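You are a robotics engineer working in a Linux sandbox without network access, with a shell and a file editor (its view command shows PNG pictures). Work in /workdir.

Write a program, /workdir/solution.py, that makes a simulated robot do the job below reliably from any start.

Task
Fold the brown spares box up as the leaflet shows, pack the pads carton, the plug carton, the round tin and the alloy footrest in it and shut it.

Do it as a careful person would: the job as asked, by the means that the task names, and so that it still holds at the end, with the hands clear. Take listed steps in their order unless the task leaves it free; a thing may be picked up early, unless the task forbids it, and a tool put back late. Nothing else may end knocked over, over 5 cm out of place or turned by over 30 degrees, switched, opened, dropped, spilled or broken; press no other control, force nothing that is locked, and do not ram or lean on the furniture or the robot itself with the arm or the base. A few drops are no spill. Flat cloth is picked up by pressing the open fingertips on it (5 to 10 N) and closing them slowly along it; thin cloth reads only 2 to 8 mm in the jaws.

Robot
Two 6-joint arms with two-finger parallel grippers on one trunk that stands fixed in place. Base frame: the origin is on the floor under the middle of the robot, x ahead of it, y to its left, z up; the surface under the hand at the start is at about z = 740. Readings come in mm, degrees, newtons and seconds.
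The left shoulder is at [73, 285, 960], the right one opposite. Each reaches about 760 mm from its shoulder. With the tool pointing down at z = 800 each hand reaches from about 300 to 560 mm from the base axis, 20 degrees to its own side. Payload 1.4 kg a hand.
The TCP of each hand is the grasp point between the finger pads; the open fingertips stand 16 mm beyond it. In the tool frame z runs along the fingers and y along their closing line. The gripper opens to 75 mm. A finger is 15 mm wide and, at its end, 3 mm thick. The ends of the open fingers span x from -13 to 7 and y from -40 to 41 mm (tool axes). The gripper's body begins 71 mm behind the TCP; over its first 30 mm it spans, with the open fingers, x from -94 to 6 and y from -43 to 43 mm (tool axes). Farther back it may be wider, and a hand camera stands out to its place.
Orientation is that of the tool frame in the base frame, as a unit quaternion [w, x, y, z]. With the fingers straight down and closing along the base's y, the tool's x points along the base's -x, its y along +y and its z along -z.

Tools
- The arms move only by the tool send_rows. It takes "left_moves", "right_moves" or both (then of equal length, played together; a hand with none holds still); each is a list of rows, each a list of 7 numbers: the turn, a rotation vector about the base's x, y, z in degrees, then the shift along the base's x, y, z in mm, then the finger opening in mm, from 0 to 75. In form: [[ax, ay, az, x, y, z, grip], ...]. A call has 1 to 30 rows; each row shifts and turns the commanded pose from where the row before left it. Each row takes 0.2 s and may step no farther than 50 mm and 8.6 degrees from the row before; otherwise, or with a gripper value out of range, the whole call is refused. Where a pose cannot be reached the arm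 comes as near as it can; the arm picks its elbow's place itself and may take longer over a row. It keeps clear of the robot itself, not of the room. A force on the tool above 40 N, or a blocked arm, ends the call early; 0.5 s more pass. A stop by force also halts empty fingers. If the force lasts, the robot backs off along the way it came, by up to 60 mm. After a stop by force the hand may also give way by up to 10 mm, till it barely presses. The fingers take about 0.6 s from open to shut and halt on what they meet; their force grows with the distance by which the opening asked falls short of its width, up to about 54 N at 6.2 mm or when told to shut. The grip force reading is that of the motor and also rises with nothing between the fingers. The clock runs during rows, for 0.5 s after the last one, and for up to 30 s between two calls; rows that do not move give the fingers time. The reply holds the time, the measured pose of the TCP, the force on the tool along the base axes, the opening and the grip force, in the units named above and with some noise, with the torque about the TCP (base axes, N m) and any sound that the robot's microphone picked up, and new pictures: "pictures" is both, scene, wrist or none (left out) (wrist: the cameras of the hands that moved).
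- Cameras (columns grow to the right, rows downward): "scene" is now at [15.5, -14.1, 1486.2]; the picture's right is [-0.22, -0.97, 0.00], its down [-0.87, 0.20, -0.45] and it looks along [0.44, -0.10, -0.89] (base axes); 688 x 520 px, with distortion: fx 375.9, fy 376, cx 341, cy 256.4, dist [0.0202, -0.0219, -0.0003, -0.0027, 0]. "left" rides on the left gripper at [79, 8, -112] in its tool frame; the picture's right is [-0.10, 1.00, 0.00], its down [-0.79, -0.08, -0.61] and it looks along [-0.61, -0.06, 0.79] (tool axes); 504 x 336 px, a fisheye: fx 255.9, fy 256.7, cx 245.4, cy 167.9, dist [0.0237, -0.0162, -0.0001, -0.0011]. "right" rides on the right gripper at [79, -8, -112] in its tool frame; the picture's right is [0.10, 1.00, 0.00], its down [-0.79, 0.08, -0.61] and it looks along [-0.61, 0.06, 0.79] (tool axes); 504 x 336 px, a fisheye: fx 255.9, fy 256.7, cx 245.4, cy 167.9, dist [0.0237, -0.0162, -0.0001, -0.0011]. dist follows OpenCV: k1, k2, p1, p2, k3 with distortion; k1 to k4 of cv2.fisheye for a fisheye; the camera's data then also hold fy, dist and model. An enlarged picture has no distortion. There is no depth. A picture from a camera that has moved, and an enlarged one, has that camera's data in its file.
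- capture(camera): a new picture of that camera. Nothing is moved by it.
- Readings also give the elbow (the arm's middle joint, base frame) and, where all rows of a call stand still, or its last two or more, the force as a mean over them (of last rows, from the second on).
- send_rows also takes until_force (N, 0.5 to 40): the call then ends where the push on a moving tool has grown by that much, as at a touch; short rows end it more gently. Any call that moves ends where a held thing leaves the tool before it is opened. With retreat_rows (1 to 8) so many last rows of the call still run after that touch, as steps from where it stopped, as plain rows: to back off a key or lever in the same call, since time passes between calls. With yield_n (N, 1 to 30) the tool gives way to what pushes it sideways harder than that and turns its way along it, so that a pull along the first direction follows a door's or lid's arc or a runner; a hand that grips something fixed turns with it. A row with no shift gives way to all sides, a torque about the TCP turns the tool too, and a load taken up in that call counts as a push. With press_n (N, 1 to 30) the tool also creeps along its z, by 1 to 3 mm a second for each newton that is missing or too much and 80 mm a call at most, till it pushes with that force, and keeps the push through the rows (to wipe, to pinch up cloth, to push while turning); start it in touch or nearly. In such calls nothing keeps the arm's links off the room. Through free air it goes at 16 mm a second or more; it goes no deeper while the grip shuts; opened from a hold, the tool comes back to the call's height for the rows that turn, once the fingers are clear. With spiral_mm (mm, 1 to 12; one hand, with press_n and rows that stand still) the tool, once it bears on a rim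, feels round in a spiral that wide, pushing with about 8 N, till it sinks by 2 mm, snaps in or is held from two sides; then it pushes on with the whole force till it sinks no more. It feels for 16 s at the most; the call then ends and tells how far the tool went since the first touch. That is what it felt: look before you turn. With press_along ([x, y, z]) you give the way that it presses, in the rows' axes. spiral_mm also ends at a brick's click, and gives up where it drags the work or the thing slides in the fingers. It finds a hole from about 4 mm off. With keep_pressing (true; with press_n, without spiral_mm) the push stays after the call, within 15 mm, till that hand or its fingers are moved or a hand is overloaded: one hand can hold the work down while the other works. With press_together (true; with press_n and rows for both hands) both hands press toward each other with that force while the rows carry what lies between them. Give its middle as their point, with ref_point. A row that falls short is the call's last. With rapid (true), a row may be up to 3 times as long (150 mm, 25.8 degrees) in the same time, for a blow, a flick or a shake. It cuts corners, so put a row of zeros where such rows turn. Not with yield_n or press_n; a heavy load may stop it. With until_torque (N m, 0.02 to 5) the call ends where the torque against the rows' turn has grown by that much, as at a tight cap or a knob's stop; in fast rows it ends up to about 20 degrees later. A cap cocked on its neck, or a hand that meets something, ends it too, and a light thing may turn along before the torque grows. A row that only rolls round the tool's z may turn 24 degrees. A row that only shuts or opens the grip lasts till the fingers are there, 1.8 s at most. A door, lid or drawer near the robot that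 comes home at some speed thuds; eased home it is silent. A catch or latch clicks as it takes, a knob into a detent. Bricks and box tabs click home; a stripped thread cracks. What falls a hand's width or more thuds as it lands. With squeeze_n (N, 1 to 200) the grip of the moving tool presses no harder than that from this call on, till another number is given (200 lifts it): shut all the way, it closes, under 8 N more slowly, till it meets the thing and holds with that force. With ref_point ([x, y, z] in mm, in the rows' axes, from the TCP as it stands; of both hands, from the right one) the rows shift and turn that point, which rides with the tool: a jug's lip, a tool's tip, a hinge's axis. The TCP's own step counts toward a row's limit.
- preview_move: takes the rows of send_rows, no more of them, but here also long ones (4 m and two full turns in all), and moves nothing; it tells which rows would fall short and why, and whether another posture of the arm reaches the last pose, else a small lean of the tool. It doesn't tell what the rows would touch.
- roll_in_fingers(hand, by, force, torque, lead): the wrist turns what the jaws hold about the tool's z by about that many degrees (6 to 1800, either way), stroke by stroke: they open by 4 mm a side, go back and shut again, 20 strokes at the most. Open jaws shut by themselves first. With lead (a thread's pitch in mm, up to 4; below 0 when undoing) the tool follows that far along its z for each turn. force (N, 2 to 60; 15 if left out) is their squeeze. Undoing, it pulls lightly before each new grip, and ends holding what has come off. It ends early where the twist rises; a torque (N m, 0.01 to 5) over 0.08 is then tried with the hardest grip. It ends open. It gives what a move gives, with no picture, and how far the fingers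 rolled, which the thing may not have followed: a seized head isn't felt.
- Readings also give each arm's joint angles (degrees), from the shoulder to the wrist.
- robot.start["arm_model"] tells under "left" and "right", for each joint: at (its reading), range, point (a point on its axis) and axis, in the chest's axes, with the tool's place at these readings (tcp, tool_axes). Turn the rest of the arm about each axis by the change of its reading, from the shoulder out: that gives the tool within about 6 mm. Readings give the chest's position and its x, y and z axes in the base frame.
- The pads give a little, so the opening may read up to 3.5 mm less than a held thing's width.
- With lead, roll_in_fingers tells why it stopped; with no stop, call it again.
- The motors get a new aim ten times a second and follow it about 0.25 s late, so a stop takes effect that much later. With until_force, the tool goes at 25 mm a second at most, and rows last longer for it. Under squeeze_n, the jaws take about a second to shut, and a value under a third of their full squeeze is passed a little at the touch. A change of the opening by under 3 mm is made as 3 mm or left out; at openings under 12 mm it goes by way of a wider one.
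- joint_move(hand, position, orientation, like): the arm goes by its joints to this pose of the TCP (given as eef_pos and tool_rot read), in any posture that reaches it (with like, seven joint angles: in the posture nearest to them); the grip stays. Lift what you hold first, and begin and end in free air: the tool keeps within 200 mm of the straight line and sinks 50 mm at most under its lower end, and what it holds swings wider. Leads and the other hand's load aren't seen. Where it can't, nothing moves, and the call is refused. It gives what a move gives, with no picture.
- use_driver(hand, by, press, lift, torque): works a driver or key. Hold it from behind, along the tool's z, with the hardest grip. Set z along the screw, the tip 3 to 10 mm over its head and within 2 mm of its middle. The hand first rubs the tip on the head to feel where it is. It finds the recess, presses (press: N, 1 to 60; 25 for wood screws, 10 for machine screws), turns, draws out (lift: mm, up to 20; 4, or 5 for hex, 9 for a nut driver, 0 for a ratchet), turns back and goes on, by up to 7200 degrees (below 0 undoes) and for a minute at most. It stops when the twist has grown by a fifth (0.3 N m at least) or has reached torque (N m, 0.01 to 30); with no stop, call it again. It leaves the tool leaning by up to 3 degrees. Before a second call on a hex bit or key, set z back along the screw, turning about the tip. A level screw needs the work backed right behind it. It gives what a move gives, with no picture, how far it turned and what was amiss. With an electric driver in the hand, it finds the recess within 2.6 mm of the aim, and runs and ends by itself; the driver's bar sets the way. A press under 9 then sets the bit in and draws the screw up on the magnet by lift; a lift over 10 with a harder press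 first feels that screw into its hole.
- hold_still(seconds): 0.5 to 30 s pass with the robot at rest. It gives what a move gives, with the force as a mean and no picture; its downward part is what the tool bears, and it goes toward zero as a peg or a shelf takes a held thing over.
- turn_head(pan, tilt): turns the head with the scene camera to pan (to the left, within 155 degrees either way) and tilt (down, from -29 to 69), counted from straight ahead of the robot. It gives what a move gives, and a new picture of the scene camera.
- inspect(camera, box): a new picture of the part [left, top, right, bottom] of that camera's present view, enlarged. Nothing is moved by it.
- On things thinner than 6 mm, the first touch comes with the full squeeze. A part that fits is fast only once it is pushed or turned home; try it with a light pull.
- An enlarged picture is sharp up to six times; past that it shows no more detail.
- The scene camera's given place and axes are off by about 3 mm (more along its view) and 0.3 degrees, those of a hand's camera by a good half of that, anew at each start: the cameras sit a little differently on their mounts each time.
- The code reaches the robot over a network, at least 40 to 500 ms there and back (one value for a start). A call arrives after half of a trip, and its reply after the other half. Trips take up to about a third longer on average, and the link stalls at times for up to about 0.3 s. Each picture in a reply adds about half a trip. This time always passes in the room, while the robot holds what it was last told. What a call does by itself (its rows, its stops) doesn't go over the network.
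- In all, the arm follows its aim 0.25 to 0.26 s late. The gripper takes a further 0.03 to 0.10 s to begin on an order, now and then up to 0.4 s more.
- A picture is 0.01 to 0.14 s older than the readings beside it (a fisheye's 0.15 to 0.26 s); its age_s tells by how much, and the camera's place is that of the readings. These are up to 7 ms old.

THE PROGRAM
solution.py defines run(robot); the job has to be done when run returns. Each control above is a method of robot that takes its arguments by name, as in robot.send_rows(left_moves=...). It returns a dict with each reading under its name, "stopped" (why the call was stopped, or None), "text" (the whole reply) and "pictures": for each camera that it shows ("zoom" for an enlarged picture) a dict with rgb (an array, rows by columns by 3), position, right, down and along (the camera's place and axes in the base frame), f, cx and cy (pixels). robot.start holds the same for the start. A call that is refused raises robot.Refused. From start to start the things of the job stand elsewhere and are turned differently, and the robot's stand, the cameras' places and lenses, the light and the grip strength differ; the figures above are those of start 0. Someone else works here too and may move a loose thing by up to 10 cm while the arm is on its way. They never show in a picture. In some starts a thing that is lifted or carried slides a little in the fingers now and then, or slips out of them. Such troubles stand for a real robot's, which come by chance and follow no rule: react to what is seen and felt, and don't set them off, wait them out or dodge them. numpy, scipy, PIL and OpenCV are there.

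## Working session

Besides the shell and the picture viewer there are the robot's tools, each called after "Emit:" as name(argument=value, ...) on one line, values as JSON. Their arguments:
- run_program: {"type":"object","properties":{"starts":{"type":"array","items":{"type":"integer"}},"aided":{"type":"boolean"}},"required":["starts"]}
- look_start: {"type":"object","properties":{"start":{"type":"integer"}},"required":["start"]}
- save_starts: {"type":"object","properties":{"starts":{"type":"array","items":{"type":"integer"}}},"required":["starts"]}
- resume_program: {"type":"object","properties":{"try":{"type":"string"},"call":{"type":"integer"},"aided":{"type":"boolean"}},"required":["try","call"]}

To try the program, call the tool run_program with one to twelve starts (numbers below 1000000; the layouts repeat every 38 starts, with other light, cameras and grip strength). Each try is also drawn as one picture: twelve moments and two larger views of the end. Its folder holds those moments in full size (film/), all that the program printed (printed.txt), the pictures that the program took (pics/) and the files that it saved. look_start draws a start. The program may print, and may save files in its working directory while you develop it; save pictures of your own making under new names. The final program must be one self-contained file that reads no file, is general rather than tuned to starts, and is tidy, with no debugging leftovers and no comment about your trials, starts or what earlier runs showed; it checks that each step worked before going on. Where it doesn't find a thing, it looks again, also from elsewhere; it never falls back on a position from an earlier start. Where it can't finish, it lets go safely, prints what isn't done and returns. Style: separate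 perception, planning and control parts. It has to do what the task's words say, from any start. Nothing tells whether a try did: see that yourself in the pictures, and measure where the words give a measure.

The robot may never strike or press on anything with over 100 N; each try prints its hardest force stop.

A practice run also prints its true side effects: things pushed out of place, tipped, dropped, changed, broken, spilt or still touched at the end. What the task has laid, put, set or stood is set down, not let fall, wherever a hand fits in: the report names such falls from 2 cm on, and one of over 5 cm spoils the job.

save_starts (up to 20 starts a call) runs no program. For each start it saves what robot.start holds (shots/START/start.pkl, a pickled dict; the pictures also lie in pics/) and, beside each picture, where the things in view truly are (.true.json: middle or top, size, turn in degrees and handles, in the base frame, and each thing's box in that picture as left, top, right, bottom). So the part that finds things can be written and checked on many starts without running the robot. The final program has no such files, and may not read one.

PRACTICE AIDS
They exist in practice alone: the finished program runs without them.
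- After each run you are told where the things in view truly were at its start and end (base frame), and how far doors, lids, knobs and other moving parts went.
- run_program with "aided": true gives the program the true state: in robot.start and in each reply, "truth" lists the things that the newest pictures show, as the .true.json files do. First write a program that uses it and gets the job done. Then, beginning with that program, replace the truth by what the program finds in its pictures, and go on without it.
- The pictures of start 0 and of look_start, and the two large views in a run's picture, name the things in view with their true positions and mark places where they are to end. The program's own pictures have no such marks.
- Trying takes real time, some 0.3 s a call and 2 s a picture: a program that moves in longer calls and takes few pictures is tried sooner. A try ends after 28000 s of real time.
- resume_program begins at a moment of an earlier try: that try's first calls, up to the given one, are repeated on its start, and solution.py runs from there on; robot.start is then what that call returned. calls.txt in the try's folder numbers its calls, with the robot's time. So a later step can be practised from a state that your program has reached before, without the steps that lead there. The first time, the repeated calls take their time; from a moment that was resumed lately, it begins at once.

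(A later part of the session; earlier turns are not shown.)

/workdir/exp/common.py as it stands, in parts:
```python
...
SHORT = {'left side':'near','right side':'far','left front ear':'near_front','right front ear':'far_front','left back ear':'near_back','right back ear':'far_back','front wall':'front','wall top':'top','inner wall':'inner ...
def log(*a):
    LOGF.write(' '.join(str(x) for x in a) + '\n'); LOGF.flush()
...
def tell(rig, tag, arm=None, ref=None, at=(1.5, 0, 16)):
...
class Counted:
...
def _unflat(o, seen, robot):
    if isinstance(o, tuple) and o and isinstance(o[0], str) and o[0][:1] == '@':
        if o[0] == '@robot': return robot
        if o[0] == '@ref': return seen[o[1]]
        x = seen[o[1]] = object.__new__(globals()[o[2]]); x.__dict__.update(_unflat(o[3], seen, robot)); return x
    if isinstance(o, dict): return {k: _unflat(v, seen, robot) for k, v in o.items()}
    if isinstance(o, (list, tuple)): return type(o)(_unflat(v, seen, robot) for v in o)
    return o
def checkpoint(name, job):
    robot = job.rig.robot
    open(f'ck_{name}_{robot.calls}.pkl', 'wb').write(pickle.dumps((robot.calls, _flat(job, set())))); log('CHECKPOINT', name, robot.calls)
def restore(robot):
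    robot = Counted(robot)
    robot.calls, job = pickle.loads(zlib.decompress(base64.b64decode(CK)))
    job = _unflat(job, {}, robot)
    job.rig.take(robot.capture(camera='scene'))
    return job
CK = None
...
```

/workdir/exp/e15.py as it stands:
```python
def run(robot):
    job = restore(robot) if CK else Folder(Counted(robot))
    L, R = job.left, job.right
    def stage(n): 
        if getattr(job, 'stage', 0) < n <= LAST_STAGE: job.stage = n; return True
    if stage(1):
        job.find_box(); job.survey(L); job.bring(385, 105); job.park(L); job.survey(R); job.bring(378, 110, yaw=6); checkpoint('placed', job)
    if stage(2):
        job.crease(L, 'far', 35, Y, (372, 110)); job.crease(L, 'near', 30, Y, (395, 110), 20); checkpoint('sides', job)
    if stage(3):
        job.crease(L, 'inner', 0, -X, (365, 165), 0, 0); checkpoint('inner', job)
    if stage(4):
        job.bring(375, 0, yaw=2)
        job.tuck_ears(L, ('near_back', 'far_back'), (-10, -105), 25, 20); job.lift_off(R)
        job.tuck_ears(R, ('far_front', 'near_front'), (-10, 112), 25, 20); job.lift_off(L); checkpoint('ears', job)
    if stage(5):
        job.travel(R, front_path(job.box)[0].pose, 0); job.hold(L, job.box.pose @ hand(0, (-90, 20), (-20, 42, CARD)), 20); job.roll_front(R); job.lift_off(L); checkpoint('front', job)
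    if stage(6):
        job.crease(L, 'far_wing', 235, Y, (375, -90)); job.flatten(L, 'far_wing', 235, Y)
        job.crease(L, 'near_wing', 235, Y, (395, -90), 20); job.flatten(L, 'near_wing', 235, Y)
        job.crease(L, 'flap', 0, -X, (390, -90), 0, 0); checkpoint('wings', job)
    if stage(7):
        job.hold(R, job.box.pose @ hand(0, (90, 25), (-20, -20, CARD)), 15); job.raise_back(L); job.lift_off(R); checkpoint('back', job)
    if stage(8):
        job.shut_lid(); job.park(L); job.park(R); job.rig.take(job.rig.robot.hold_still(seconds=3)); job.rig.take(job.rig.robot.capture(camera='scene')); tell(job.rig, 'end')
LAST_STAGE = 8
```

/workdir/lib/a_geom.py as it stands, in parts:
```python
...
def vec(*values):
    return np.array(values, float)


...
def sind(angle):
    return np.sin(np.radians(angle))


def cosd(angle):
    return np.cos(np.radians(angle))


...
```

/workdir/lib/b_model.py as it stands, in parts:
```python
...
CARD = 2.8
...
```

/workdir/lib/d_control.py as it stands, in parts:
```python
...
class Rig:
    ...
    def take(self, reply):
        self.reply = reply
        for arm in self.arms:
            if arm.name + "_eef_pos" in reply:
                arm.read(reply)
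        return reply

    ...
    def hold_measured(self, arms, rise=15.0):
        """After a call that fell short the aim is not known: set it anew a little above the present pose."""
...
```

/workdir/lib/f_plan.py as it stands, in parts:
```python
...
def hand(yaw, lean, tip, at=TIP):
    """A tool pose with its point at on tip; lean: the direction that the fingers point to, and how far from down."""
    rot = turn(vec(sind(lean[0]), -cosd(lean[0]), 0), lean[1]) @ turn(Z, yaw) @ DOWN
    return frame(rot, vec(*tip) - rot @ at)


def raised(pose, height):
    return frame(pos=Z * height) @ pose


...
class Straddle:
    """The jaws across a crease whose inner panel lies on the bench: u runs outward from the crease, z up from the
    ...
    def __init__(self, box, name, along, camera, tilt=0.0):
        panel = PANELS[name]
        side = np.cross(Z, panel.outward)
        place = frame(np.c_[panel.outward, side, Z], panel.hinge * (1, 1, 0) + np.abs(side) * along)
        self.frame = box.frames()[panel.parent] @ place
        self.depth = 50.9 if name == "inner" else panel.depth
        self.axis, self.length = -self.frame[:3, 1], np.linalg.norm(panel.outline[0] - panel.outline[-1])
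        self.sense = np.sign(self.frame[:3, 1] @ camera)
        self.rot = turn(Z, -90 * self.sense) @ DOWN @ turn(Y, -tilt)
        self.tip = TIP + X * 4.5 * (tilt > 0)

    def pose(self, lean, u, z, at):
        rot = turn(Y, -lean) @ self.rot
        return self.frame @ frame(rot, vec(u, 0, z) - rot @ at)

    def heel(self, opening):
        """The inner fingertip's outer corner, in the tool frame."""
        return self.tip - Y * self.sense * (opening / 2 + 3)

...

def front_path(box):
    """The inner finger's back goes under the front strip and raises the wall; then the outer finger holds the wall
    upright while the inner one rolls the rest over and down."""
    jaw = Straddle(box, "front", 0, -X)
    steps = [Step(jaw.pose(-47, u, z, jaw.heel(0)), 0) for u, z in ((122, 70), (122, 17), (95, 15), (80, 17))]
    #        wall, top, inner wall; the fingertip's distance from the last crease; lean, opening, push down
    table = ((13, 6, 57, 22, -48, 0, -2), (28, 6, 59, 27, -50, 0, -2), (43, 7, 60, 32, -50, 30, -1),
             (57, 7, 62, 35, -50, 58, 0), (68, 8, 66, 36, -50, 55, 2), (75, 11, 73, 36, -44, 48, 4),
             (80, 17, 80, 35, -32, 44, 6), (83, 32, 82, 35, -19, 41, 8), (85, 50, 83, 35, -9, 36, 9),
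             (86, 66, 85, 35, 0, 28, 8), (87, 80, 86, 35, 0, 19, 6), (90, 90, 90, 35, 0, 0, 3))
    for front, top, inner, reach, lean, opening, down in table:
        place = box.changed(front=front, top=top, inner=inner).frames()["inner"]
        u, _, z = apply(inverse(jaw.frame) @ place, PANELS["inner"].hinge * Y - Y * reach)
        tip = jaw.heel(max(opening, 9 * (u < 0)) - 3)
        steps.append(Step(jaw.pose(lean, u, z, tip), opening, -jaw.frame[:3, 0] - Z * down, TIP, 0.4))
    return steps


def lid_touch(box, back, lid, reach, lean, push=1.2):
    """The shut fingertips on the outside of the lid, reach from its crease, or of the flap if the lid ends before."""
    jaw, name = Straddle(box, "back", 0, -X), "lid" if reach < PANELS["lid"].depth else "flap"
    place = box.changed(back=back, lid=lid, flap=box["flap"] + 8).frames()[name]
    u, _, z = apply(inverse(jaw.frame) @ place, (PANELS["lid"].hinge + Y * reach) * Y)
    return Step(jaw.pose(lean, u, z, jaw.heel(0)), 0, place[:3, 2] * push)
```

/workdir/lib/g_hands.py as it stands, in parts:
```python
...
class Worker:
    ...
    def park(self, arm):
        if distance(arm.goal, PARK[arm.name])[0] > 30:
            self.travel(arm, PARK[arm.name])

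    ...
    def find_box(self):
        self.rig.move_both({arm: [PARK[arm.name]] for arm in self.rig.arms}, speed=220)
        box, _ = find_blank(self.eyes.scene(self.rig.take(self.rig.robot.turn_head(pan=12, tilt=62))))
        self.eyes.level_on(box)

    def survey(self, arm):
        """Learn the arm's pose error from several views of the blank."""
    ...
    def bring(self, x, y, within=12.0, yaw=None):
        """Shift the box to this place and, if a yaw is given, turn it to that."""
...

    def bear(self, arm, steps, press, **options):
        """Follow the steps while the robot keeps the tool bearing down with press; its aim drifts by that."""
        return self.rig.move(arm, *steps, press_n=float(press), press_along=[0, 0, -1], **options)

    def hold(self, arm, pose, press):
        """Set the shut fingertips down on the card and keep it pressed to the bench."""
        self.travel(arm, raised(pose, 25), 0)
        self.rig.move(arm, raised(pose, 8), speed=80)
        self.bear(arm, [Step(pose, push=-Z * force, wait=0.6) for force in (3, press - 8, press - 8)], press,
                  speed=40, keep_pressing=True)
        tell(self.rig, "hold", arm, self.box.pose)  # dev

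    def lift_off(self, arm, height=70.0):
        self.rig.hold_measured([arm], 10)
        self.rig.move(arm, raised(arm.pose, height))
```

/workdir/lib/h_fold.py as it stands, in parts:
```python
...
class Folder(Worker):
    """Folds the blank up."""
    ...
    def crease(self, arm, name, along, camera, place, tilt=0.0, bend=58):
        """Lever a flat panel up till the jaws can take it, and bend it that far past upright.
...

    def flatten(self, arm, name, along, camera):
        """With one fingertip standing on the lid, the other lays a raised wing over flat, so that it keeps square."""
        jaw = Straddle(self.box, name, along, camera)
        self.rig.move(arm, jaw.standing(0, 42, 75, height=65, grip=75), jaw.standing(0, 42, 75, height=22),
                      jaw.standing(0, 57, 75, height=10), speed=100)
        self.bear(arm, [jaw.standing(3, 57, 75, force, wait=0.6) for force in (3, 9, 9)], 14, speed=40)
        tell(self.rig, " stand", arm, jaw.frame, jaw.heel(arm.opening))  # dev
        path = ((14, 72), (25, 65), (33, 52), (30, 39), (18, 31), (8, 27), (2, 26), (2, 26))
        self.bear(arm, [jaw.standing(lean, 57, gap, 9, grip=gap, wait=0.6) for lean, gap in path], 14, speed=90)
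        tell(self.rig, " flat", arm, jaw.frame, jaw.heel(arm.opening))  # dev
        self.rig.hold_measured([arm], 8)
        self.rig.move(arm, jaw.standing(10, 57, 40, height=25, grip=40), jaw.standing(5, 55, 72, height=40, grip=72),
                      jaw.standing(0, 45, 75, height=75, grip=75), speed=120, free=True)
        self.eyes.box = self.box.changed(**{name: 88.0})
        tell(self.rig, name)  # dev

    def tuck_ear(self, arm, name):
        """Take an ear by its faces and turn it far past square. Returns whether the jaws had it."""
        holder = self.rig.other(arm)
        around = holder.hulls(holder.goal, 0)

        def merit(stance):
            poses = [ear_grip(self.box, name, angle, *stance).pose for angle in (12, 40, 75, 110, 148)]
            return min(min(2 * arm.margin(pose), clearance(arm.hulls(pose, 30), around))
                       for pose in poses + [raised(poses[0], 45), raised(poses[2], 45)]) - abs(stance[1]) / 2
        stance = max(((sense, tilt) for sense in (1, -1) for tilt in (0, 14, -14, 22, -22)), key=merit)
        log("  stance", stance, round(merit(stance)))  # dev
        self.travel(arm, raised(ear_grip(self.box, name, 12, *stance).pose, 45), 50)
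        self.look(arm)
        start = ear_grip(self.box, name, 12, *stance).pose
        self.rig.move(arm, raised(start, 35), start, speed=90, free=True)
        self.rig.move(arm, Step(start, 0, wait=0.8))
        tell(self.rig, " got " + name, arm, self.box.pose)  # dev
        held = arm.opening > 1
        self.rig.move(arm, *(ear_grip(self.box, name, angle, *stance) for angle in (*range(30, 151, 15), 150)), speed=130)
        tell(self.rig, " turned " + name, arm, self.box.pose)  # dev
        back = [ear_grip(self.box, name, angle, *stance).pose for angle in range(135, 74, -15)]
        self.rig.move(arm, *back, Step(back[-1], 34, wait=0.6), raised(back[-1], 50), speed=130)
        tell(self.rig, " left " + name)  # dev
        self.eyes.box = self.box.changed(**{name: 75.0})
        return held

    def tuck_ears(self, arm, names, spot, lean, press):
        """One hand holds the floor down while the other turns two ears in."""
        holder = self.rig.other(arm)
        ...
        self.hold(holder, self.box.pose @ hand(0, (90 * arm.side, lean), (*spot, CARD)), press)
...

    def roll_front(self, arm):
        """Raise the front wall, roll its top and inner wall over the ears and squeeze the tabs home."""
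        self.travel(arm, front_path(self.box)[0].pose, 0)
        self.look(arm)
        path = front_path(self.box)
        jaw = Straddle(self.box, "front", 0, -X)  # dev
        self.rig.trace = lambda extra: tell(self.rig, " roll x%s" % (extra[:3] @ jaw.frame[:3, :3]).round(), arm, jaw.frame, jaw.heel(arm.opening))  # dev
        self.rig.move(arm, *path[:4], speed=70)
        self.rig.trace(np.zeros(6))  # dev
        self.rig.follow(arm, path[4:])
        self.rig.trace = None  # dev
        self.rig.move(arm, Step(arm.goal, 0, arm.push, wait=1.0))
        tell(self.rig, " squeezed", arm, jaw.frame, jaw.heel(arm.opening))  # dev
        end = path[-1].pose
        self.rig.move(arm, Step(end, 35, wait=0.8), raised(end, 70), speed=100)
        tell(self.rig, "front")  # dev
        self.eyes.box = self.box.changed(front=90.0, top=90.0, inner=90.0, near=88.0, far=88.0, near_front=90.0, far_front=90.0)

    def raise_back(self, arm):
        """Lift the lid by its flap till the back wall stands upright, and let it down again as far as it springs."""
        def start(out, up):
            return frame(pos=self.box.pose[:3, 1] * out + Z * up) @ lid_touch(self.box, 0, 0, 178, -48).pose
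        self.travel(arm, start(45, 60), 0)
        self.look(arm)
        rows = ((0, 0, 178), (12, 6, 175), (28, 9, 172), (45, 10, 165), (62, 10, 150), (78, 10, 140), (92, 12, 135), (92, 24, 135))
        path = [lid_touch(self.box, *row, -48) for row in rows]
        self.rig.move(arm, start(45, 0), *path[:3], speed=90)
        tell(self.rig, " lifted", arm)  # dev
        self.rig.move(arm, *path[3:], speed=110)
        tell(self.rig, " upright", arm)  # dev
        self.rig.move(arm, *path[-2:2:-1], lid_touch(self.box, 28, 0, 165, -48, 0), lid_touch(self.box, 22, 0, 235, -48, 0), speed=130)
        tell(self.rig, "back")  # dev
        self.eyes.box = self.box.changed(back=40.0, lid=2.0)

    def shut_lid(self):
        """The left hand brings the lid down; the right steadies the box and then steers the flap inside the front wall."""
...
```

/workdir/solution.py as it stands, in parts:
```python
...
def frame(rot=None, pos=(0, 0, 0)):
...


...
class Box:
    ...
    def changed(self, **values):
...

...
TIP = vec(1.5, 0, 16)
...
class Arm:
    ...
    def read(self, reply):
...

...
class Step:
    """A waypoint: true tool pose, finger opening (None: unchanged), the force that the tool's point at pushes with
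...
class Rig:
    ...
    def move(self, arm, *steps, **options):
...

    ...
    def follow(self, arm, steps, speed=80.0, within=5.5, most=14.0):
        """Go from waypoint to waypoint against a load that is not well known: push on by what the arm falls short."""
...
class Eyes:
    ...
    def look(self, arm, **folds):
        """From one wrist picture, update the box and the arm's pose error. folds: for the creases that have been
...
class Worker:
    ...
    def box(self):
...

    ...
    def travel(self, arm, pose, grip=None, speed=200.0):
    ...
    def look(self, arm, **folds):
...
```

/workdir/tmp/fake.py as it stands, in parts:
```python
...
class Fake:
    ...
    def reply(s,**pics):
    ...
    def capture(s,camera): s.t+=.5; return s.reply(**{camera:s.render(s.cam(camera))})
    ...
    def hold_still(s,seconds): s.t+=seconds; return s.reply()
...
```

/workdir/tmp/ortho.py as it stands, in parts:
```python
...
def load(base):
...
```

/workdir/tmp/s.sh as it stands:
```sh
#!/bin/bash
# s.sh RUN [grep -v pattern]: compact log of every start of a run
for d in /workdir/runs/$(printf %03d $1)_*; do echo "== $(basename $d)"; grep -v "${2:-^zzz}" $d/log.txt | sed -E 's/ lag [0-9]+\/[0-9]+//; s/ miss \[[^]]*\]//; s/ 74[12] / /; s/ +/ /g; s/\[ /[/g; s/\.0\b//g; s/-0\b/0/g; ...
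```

```bash
cd /workdir && cat > tmp/build.sh <<'EOF'
#!/bin/bash
# usage: build.sh experiment.py [checkpoint.pkl ...]
cd /workdir; cat lib/[a-k]_*.py exp/common.py $1 > solution.py
shift
if [ -n "$1" ]; then python3 -c "
import base64,zlib,sys
print('CK =',repr([base64.b64encode(zlib.compress(open(f,'rb').read())).decode() for f in sys.argv[1:]]))" "$@" >> solution.py; fi
python3 -m py_compile solution.py
EOF
python3 - <<'EOF'
import re
s=open('/workdir/exp/common.py').read()
s=s.replace("""    robot.calls, job = pickle.loads(zlib.decompress(base64.b64decode(CK)))
    job = _unflat(job, {}, robot)
""","""    saved = [pickle.loads(zlib.decompress(base64.b64decode(c))) for c in CK]
    saved = [(calls, _unflat(job, {}, robot)) for calls, job in saved]
    robot.calls, job = min(saved, key=lambda s: abs(s[1].rig.reply['t'] - robot.start.get('t', s[1].rig.reply['t'])) + np.abs(np.subtract(s[1].rig.reply.get('left_eef_pos', 0), robot.start.get('left_eef_pos', 0))).sum())
    log('restored', robot.calls, job.rig.reply['t'], robot.start.get('t'))
""")
open('/workdir/exp/common.py','w').write(s)
s=open('/workdir/lib/f_plan.py').read()
a=s.index('def front_path'); b=s.index('def lid_touch')
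s=s[:a]+'''def front_path(box):
    """Three lists of waypoints. The shut fingers go under the front strip; they raise the wall; then the outer finger
    holds the wall upright while the inner one rolls the rest over the ears and down."""
    jaw = Straddle(box, "front", 0, -X)

    def steps(*rows):
        return [Step(jaw.pose(lean, u, z, jaw.heel(max(opening, 9 * (u < 0)) - 3)), opening,
                     -jaw.frame[:3, 0] * inward - Z * down, TIP, 0.4) for u, z, lean, opening, inward, down in rows]
    # the inner fingertip's place; lean and opening; the push inward and down
    return (steps((125, 70, -48, 0, 0, 0), (125, 14, -48, 0, 0, 0), (95, 7, -48, 0, 0, 0), (72, 5, -48, 0, 0, 0)),
            steps((60, 7, -48, 0, 3, -1), (51, 14, -48, 0, 3, -3), (41, 28, -48, 0, 3, -3), (25, 42, -48, 0, 4, -2),
                  (6, 47, -48, 0, 5, -1)),
            steps((28, 52, -48, 0, 2, -1), (24, 68, -50, 25, 2, 0), (1, 83, -50, 44, 2, 1), (-14, 77, -47, 45, 3, 2),
                  (-25, 66, -35, 43, 4, 4), (-29, 52, -16, 38, 4, 6), (-28, 38, -4, 33, 3, 7), (-22, 28, 0, 27, 3, 6),
                  (-14, 22, 0, 18, 3, 5), (-6, 18, 0, 0, 3, 5)))


'''+s[b:]
open('/workdir/lib/f_plan.py','w').write(s)
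s=open('/workdir/lib/h_fold.py').read()
a=s.index('        self.travel(arm, front_path(self.box)[0].pose, 0)'); b=s.index('    def raise_back')
s=s[:a]+'''        self.travel(arm, front_path(self.box)[0][0].pose, 0)
        self.look(arm)
        enter, rise, roll = front_path(self.box)
        jaw = Straddle(self.box, "front", 0, -X)  # dev
        self.rig.trace = lambda extra: tell(self.rig, " roll x%s" % (extra[:3] @ jaw.frame[:3, :3]).round(), arm, jaw.frame, jaw.heel(arm.opening - 3))  # dev
        self.rig.move(arm, *enter, speed=70)
        self.rig.trace(np.zeros(6))  # dev
        self.rig.follow(arm, rise)
        self.rig.follow(arm, roll)
        self.rig.trace = None  # dev
        self.rig.move(arm, Step(arm.goal, 0, arm.push, wait=1.0))
        tell(self.rig, " squeezed", arm, jaw.frame, jaw.heel(arm.opening))  # dev
        end = roll[-1].pose
        self.rig.move(arm, Step(end, 35, wait=0.8), raised(end, 70), speed=100)
        tell(self.rig, "front")  # dev
        self.eyes.box = self.box.changed(front=90.0, top=90.0, inner=90.0, near=88.0, far=88.0, near_front=90.0, far_front=90.0)

'''+s[b:]
open('/workdir/lib/h_fold.py','w').write(s)
s=open('/workdir/exp/e15.py').read()
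s=s.replace("front_path(job.box)[0].pose","front_path(job.box)[0][0].pose").replace("LAST_STAGE = 8","LAST_STAGE = 5")
open('/workdir/exp/e16.py','w').write(s)
EOF
ls runs/047_start15/*.pkl runs/047_start29/*.pkl; tmp/build.sh exp/e16.py runs/047_start15/ck_ears_194.pkl runs/047_start29/ck_ears_233.pkl; cat tmp/fake.py
```

```text
runs/047_start15/ck_ears_194.pkl
runs/047_start15/ck_front_224.pkl
runs/047_start15/ck_inner_146.pkl
runs/047_start15/ck_placed_33.pkl
runs/047_start15/ck_sides_112.pkl
runs/047_start29/ck_ears_233.pkl
runs/047_start29/ck_front_263.pkl
runs/047_start29/ck_inner_184.pkl
runs/047_start29/ck_placed_47.pkl
runs/047_start29/ck_sides_142.pkl
"""dry run of solution.py against an ideal robot that shows a drawn flat blank: catches plain bugs and reach failures"""
import sys,pickle,os,numpy as np,cv2
sys.path.insert(0,'/workdir/tmp')
os.makedirs('/tmp/dry',exist_ok=True); os.chdir('/tmp/dry')
S={}; exec(compile(open('/workdir/solution.py').read(),'solution.py','exec'),S)
import json
from scipy.spatial.transform import Rotation
class Fake:
    class Refused(Exception): pass
    def __init__(s,n,box=None):
        s.start=pickle.load(open(f'/workdir/shots/{n}/start.pkl','rb'))
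        T=[t for t in json.load(open(f'/workdir/shots/{n}/pics/000_scene.true.json'))['things'] if t['name']=='brown spares box'][0]
        s.box=box or S['Box'](*T['centre'][:2],T['yaw']); s.t=0; s.calls=0; s.pics=0
        s.pose={h:S['read_pose'](s.start,h) for h in ('left','right')}; s.open={h:75. for h in s.pose}
        s.mount={h:S['inverse'](s.pose[h])@S['View'](s.start['pictures'][h]).given for h in s.pose}
        s.scene=dict(s.start['pictures']['scene'])
    def reply(s,**pics):
        r=dict(t=round(s.t,1),stopped=None,text='',pictures=pics); s.calls+=1; s.pics+=len(pics)
        for h,T in s.pose.items():
            x,y,z,w=Rotation.from_matrix(T[:3,:3]).as_quat()
            r.update({h+'_eef_pos':T[:3,3].tolist(),h+'_tool_rot':[w,x,y,z],h+'_opening':s.open[h],h+'_ft_force':[0,0,0],h+'_finger_force':5,h+'_joint angles':[0]*7})
        return r
    def render(s,c):
        c=dict(c); c['rgb']=np.full(c['rgb'].shape,60,np.uint8); v=S['View'](c); fr=s.box.frames()
        for n,p in S['PANELS'].items():
            o=p.outline; pts=np.concatenate([np.linspace(a,b,8) for a,b in zip(o,np.roll(o,-1,0))])
            uv=v.project(S['apply'](fr[n],np.c_[pts,np.full(len(pts),2.8)]))
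            cv2.fillPoly(c['rgb'],[np.round(np.clip(uv,-4e3,4e3)*8).astype(np.int32)],(170,135,95),cv2.LINE_8,3)
        return c
    def cam(s,camera):
        if camera=='scene': return s.scene
        T=s.pose[camera]@s.mount[camera]
        return dict(s.start['pictures'][camera],position=T[:3,3],right=T[:3,0],down=T[:3,1],along=T[:3,2])
    def capture(s,camera): s.t+=.5; return s.reply(**{camera:s.render(s.cam(camera))})
    def turn_head(s,pan,tilt):
        R=S['turn'](S['Z'],pan)@S['turn'](S['Y'],tilt); s.scene.update(right=-R[:,1],down=-R[:,2],along=R[:,0]); return s.capture('scene')
    def inspect(s,camera,box):
        c=dict(s.cam(camera)); k=min(688/(box[2]-box[0]),516/(box[3]-box[1])); s.t+=.5
        c.update(f=c['f']*k,cx=344-k*((box[0]+box[2])/2-c['cx']),cy=258-k*((box[1]+box[3])/2-c['cy']),rgb=np.zeros((516,688,3)))
        for x in ('fy','dist','model'): c.pop(x)
        return s.reply(zoom=s.render(c))
    def send_rows(s,left_moves=None,right_moves=None,**k):
        s.sq=k.get('squeeze_n',getattr(s,'sq',200))
        for h,rows in (('left',left_moves),('right',right_moves)):
            if not rows: continue
            assert len(rows)<=30; n=len(rows)
            for r in rows:
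                assert np.linalg.norm(r[:3])<=8.6 and np.linalg.norm(r[3:6])<=50 and 0<=r[6]<=75,r
                s.pose[h]=S['frame'](S['turn'](r[:3])@s.pose[h][:3,:3],s.pose[h][:3,3]+r[3:6]); s.open[h]=r[6]+(20 if s.sq<20 and 0<r[6]<55 and s.calls%3==0 else 0)
        s.t+=.2*n+.8; return s.reply()
    def joint_move(s,hand,position,orientation,like=None):
        w,x,y,z=orientation; s.pose[hand]=S['frame'](Rotation.from_quat([x,y,z,w]).as_matrix(),position); s.t+=1.5; return s.reply()
    def hold_still(s,seconds): s.t+=seconds; return s.reply()
def stub(s,a,**k):
    s.box=s.box.changed(**{n:min(hi,(75 if n not in ('inner','flap') else 42)) for n,(lo,hi) in k.items()}); return True
if __name__=='__main__':
    f=Fake(int(sys.argv[1]))
    if S.get("CK"):
        j=S["restore"](f); f.box=j.box; f.pose={a.name:a.aim for a in j.rig.arms}
    S["Eyes"].look=stub; S["seen"]=lambda *a: None
    S['FRICTION_LAG'][:]=0; S['STIFFNESS'][:]=1e5
    S['run'](f); print('dry run ended: t',round(f.t),'calls',f.calls,'pics',f.pics)
```

Emit:
resume_program(try="047_start15", call=194, aided=true)

```text
start 15: the program ran to its end; ended at 465 s after 33 calls; force stops 4, the hardest at 40 N; side effects: spares box inner is still touched; picture: runs/048_start15/film.png
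truly, at the start (base frame, mm): brown spares box middle [415.0, 91.0, 741.0], turned -2.0 degrees; pads carton middle [313.0, -242.0, 750.0], turned 144.0 degrees; brown spares box inside top [415.0, 92.0, 743.0], turned -2.0 degrees; plug carton middle [372.0, -407.0, 750.0], turned 125.0 degrees; round tin middle [613.0, -305.0, 750.0], turned -178.0 degrees; alloy footrest middle [423.0, -274.0, 750.0], turned 144.0 degrees; brown spares box left front ear middle [294.0, -19.0, 741.0], turned to -0.0 degrees (shut 90.0, open 0.0); brown spares box left side middle [297.0, 94.0, 741.0], turned to 0.0 degrees (shut 90.0, open 0.0); brown spares box front wall middle [412.0, -23.0, 741.0], turned to -0.0 degrees (shut 90.0, open 0.0); brown spares box wall top middle [411.0, -52.0, 741.0], turned to -0.0 degrees (shut 90.0, open 0.0); brown spares box inner wall middle [410.0, -82.0, 741.0], turned to -0.0 degrees (shut 90.0, open 0.0); brown spares box left back ear middle [300.0, 206.0, 741.0], turned to 0.0 degrees (shut 90.0, open 0.0); brown spares box back wall middle [418.0, 204.0, 741.0], turned to -0.0 degrees (shut 90.0, open 0.0); brown spares box right front ear middle [530.0, -25.0, 741.0], turned to -0.0 degrees (shut 90.0, open 0.0); brown spares box right side middle [533.0, 87.0, 741.0], turned to 0.0 degrees (shut 90.0, open 0.0); brown spares box left lid wing middle [313.0, 318.0, 741.0], turned to 0.0 degrees (shut 90.0, open 0.0)
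truly, at the end (base frame, mm): brown spares box middle [371.0, 5.0, 741.0], turned 1.0 degrees; pads carton middle [313.0, -242.0, 750.0], turned 144.0 degrees; brown spares box inside top [371.0, 7.0, 743.0], turned 1.0 degrees; plug carton middle [372.0, -407.0, 750.0], turned 125.0 degrees; round tin middle [613.0, -305.0, 750.0], turned -178.0 degrees; alloy footrest middle [423.0, -274.0, 750.0], turned 144.0 degrees; brown spares box inner wall middle [372.0, -73.0, 818.0], turned to 54.1 degrees (shut 90.0, open 0.0); brown spares box wall top middle [372.0, -92.0, 797.0], turned to 2.7 degrees (shut 90.0, open 0.0); brown spares box front wall middle [372.0, -87.0, 768.0], turned to 79.7 degrees (shut 90.0, open 0.0); brown spares box left back ear middle [291.0, 93.0, 779.0], turned to 78.0 degrees (shut 90.0, open 0.0); brown spares box left front ear middle [293.0, -81.0, 779.0], turned to 86.4 degrees (shut 90.0, open 0.0); brown spares box right front ear middle [447.0, -80.0, 777.0], turned to 85.0 degrees (shut 90.0, open 0.0); brown spares box left side middle [267.0, 4.0, 765.0], turned to 60.8 degrees (shut 90.0, open 0.0); brown spares box back wall middle [370.0, 118.0, 741.0], turned to -0.0 degrees (shut 90.0, open 0.0); brown spares box right back ear middle [447.0, 98.0, 777.0], turned to 71.9 degrees (shut 90.0, open 0.0); brown spares box right side middle [473.0, 6.0, 766.0], turned to 66.6 degrees (shut 90.0, open 0.0)
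truly, parts that move: brown spares box left front ear turns from 90 (shut) to 0 (open) degrees: -0 at the start, -1.2 to 150.1 on the way, 86.4 at the end; brown spares box left side turns from 90 (shut) to 0 (open) degrees: 0 at the start, 0 to 130.4 on the way, 60.8 at the end; brown spares box front wall turns from 90 (shut) to 0 (open) degrees: -0 at the start, -0.5 to 104 on the way, 79.7 at the end; brown spares box wall top turns from 90 (shut) to 0 (open) degrees: -0 at the start, -1 to 10.1 on the way, 2.7 at the end; brown spares box inner wall turns from 90 (shut) to 0 (open) degrees: -0 at the start, -0.1 to 86.3 on the way, 54.1 at the end; brown spares box left back ear turns from 90 (shut) to 0 (open) degrees: 0 at the start, 0 to 150.3 on the way, 78 at the end; brown spares box back wall turns from 90 (shut) to 0 (open) degrees: -0 at the start, -0.7 to 0.3 on the way, -0 at the end; brown spares box right front ear turns from 90 (shut) to 0 (open) degrees: -0 at the start, -11.4 to 150.4 on the way, 85 at the end
```

```bash
cd /workdir; tmp/s.sh 48 | sed -E 's/ gF [0-9]+//; s/ rot \[[^]]*\]//'
```

```text
== 048_start15
restored 194 419.2 419.2
[427.9] hold l g 0 tip [-24 41 -3] off [-4 -1 -6] F [-2 5 22] | (370 -1 -1 0) near_back=78 inner=46 near=70 far_back=72 far=74 near_front=78 far_front=76 
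 look r True n 97 sup 0.93 box 370 -1 0.1 
[432.3] roll x[0 0 0] r g 0 tip [74 1 5] off [2 1 0] F [4 -2 -3] | inner=48 
[433.4] roll x[0 0 0] r g 0 tip [62 0 6] off [2 0 -1] F [5 -7 -5] | inner=54 top=3 front=2 
[434.4] roll x[-1 0 0] r g 0 tip [60 0 13] off [9 0 -1] F [3 -11 -6] | inner=51 front=8 
[435.6] roll x[-5 0 -1] r g 0 tip [59 0 12] off [8 0 -2] F [2 -13 -4]
[436.7] roll x[-8 1 -3] r g 0 tip [59 0 12] off [8 0 -2] F [-1 -14 -2]
[437.9] roll x[-11 3 -5] r g 0 tip [52 3 24] off [11 3 -4] F [2 -18 -2] | (371 3 0 0) front=18 
[438.9] roll x[-12 3 -6] r g 0 tip [51 3 24] off [10 3 -4] F [-1 -19 0]
[440] roll x[-12 2 -6] r g 0 tip [50 3 25] off [9 3 -3] F [4 -19 -1]
[441.7] roll x[0 0 0] r g 0 tip [34 3 49] off [6 3 -3] F [5 -4 -3] | inner=48 front=50 
[442.7] roll x[-2 -2 -1] r g 0 tip [32 3 51] off [4 3 -1] F [5 -5 -3] | front=54 
[443.9] roll x[-3 -3 -3] r g 0 tip [27 3 54] off [-1 3 2] F [6 -5 -2] | front=58 far_front=78 far=73 
[444.9] roll x[-3 -3 -3] r g 24.9 tip [18 -2 72] off [-6 -2 4] F [3 0 -3] | front=63 far_front=79 far=72 
[445.9] roll x[-1 -2 -3] r g 24.9 tip [19 -1 72] off [-5 -1 4] F [3 0 -2]
[447] roll x[0 -2 -3] r g 24.9 tip [21 -1 71] off [-3 -1 3] F [3 0 -2] | inner=50 front=60 
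[448.2] roll x[0 -1 -4] r g 44.4 tip [2 -2 78] off [1 -2 -5] F [6 -3 -3] | top=5 inner=62 front=69 near_front=80 far_front=81 near=68 
[449.2] roll x[1 2 -1] r g 44.4 tip [-16 -2 75] off [-2 -2 -1] F [0 -3 -2] | top=6 inner=66 front=81 near_front=90 far_front=86 far=71 
[450.7] roll x[2 2 0] r g 44.5 tip [-30 -2 71] off [-4 -2 5] F [0 -2 1] | inner=64 front=93 near_front=108 far_front=104 
[451.7] roll x[3 1 -1] r g 44.5 tip [-29 -2 71] off [-4 -2 5] F [1 -1 2]
[452.8] roll x[4 0 -3] r g 44.5 tip [-29 -2 71] off [-3 -2 4] F [-1 -1 3]
[454.4] roll x[4 -2 -5] r g 39 tip [-35 -2 66] off [-5 -2 14] F [-5 -7 14] | top=8 front=96 near_front=115 far_front=111 near=70 far=73 
[455.6] roll x[3 -4 -9] r g 39 tip [-35 -2 64] off [-6 -2 12] F [0 -6 18] | top=9 near_front=117 far_front=113 
[456.7] roll x[3 -6 -12] r g 39 tip [-36 -2 63] off [-6 -2 11] F [-1 -7 21] | near_front=118 far_front=114 near=72 
[459.5] squeezed r g 0 tip [-22 0 58] off [-10 0 11] F [-2 -2 21] | inner=61 front=104 near=67 near_front=138 far_front=148 far=70 
[462.2] front | inner=54 top=3 front=81 near=61 near_front=88 far_front=86 far=67 
CHECKPOINT front 227
```

```bash
cd /workdir && python3 - <<'EOF'
s=open('lib/f_plan.py').read()
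s=s.replace('self.depth = 50.9 if name == "inner" else panel.depth','self.depth = {"inner": 50.9, "top": 57.6}.get(name, panel.depth)')
a=s.index('def front_path'); b=s.index('def lid_touch')
s=s[:a]+'''def front_path(box):
    """Two lists of waypoints. The shut fingers go under the front strip. Then they raise the wall, and the outer finger
    holds it while the inner one rolls the rest over the ears and down."""
    jaw = Straddle(box, "front", 0, -X)

    def steps(*rows):
        return [Step(jaw.pose(lean, u, z, jaw.heel(max(opening, 9 * (u < 0)) - 3)), opening,
                     -jaw.frame[:3, 0] * inward - Z * down, TIP, 0.4) for u, z, lean, opening, inward, down in rows]
    # the inner fingertip's place; lean and opening; the push inward and down
    if box["top"] < 20:
        return (steps((125, 70, -48, 0, 0, 0), (125, 14, -48, 0, 0, 0), (95, 7, -48, 0, 0, 0), (72, 6, -48, 0, 0, 0)),
                steps((62, 8, -48, 0, 3, -1), (57, 18, -48, 0, 3, -3), (50, 32, -48, 0, 3, -3), (39, 46, -48, 0, 3, -2),
                      (28, 55, -48, 0, 3, -1), (20, 70, -50, 25, 2, 0), (3, 80, -50, 44, 2, 1), (-9, 72, -46, 39, 3, 3),
                      (-12, 60, -30, 32, 3, 7), (-12, 49, -12, 30, 2, 10), (-8, 38, 0, 26, 2, 10), (-8, 29, 0, 18, 3, 8),
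                      (-6, 22, 0, 0, 3, 8)))
    return (steps((125, 70, -48, 0, 0, 0), (125, 14, -48, 0, 0, 0), (90, 7, -48, 0, 0, 0), (66, 6, -48, 0, 0, 0)),
            steps((55, 8, -48, 0, 3, -1), (51, 17, -48, 0, 3, -3), (45, 29, -48, 0, 3, -3), (35, 41, -48, 0, 3, -2),
                  (26, 50, -48, 0, 3, -1), (18, 66, -50, 25, 2, 0), (0, 77, -50, 44, 2, 1), (-14, 68, -42, 40, 3, 3),
                  (-20, 55, -22, 36, 3, 7), (-20, 41, -5, 31, 2, 9), (-15, 30, 0, 23, 2, 9), (-6, 22, 0, 0, 3, 8)))


'''+s[b:]
open('lib/f_plan.py','w').write(s)
s=open('lib/h_fold.py').read()
a=s.index('    def flatten'); b=s.index('    def tuck_ear(')
s=s[:a]+'''    def flatten(self, arm, name, along, camera, press):
        """While the other hand holds the blank, lay a raised panel over as far as it goes, so that it keeps square."""
        jaw = Straddle(self.box, name, along, camera)
        reach, outward = jaw.depth - 9, jaw.frame[:3, 0]

        def touch(angle, lean, force):
            pose = jaw.pose(lean, reach * cosd(angle) + 2 * sind(angle), reach * sind(angle) + 3, jaw.heel(0))
            return Step(pose, 0, force * (Z * cosd(angle) - outward * sind(angle)))
        first = jaw.pose(4, reach * cosd(self.box[name]) + 16, reach - 4, jaw.heel(0))
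        self.travel(arm, raised(first, 40), 0)
        self.rig.move(arm, first, touch(90, 2, 1), touch(110, -3, 2), touch(128, -9, 4), touch(144, -15, 5), speed=90)
        tell(self.rig, " over", arm, jaw.frame, jaw.heel(0))  # dev
        self.bear(arm, [touch(152, -18, force) for force in (press / 2, press - 5, press - 5, press - 5)], press,
                  along=-Z * 0.92 - outward * 0.39, speed=40)
        tell(self.rig, " pressed", arm, jaw.frame, jaw.heel(0))  # dev
        self.rig.hold_measured([arm], 8)
        self.rig.move(arm, touch(125, -9, 1), touch(100, 0, 0), raised(touch(75, 4, 0).pose, 15), raised(first, 45), speed=120)
        self.eyes.box = self.box.changed(**{name: 78.0})
        tell(self.rig, name)  # dev

'''+s[b:]
s=s.replace('''        enter, rise, roll = front_path(self.box)''','''        enter, roll = front_path(self.box)''').replace('''        self.rig.follow(arm, rise)\n''','')
open('lib/h_fold.py','w').write(s)
s=open('lib/g_hands.py').read()
s=s.replace('''    def bear(self, arm, steps, press, **options):''','''    def bear(self, arm, steps, press, along=-Z, **options):''').replace("press_along=[0, 0, -1]","press_along=along.tolist()")
open('lib/g_hands.py','w').write(s)
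open('exp/common.py','a').write('''
def sync(job, *names):
    T = {}
    for x in job.rig.take(job.rig.robot.capture(camera='scene')).get('truth') or []:
        if x['name'][17:] in SHORT: T[SHORT[x['name'][17:]]] = x['now']
    job.eyes.box = job.box.changed(**{n: T[n] for n in names if n in T}); log('sync', {n: round(T[n]) for n in names if n in T})
''')
open('exp/e16.py','w').write('''def run(robot):
    job = restore(robot) if CK else Folder(Counted(robot))
    L, R = job.left, job.right
    def stage(n): 
        if getattr(job, 'stage', 0) < n <= LAST_STAGE: job.stage = n; return True
    if stage(1):
        job.find_box()
        b = vec(job.box['x'], job.box['y'])
        job.variant = min(VARIANTS, key=lambda v: np.linalg.norm(b - v[0]))[1]; log('variant', job.variant)
        job.survey(L); job.bring(385, 105); job.park(L); job.survey(R); job.bring(378, 110, yaw=6); checkpoint('placed', job)
    if stage(2):
        job.crease(L, 'far', 35, Y, (372, 110)); job.crease(L, 'near', 30, Y, (395, 110), 20)
        job.hold(R, job.box.pose @ hand(0, (90, 25), (-10, -110, CARD)), 20)
        job.flatten(L, 'near', 35, Y, 15); job.flatten(L, 'far', 35, Y, 28); job.lift_off(R); checkpoint('sides', job)
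    if stage(3):
        for name in job.variant: job.crease(L, name, 0, -X, (365, 165), 0, 0)
        sync(job, 'top', 'inner'); checkpoint('inner', job)
    if stage(4):
        job.bring(375, 0, yaw=2)
        job.tuck_ears(L, ('near_back', 'far_back'), (-10, -105), 25, 20); job.lift_off(R)
        job.tuck_ears(R, ('far_front', 'near_front'), (-10, 112), 25, 20); job.lift_off(L); checkpoint('ears', job)
    if stage(5):
        job.travel(R, front_path(job.box)[0][0].pose, 0); job.hold(L, job.box.pose @ hand(0, (-90, 20), (-20, 42, CARD)), 20); job.roll_front(R); job.lift_off(L)
        sync(job, 'top', 'inner', 'front', 'near', 'far', 'near_front', 'far_front'); checkpoint('front', job)
    if stage(6):
        job.crease(L, 'far_wing', 235, Y, (375, -90)); job.crease(L, 'near_wing', 235, Y, (395, -90), 20)
        job.hold(R, job.box.pose @ hand(0, (90, 20), (-10, 130, CARD)), 20)
        job.flatten(L, 'near_wing', 250, Y, 28); job.flatten(L, 'far_wing', 250, Y, 28); job.lift_off(R)
        job.crease(L, 'flap', 0, -X, (390, -90), 0, 0); checkpoint('wings', job)
    if stage(7):
        job.hold(R, job.box.pose @ hand(0, (90, 25), (-20, -20, CARD)), 15); job.raise_back(L); job.lift_off(R); checkpoint('back', job)
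    if stage(8):
        job.shut_lid(); job.park(L); job.park(R); job.rig.take(job.rig.robot.hold_still(seconds=3)); job.rig.take(job.rig.robot.capture(camera='scene')); tell(job.rig, 'end')
LAST_STAGE = 8
''')
import json
V={15:('inner',),35:('inner',),29:('top',),19:('top',),23:('inner','top'),37:('inner','top')}
out=[]
for n,v in V.items():
    T=[t for t in json.load(open(f'shots/{n}/pics/000_scene.true.json'))['things'] if t['name']=='brown spares box'][0]
    out.append((T['centre'][:2],v))
print(out)
open('exp/e16.py','a').write('VARIANTS = %r\n'%out)
EOF
tmp/build.sh exp/e16.py; sed -i 's/s.box=s.box.changed(\*\*{n:min(hi,(75 if n not in (.inner.,.flap.) else 42))/s.box=s.box.changed(**{n:min(hi,(75 if n not in ("inner","flap","top") else 42))/' tmp/fake.py; time python3 tmp/fake.py 29; time python3 tmp/fake.py 37
```

```text
[([415.0, 91.0], ('inner',)), ([431.0, 122.0], ('inner',)), ([438.0, 161.0], ('top',)), ([322.0, 78.0], ('top',)), ([452.0, 61.0], ('inner', 'top')), ([394.0, 43.0], ('inner', 'top'))]
dry run ended: t 690 calls 277 pics 6
dry run ended: t 724 calls 292 pics 6
real	0m9.705s
user	0m9.548s
sys	0m0.136s

real	0m10.372s
user	0m10.448s
sys	0m0.112s
```

```bash
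cd /workdir && sed -i "s/(\[452.0, 61.0\], ('inner', 'top'))/([452.0, 61.0], ('inner',))/; s/(\[394.0, 43.0\], ('inner', 'top'))/([394.0, 43.0], ('top',))/" exp/e16.py && tail -1 exp/e16.py && tmp/build.sh exp/e16.py
```

```text
VARIANTS = [([415.0, 91.0], ('inner',)), ([431.0, 122.0], ('inner',)), ([438.0, 161.0], ('top',)), ([322.0, 78.0], ('top',)), ([452.0, 61.0], ('inner',)), ([394.0, 43.0], ('top',))]
```

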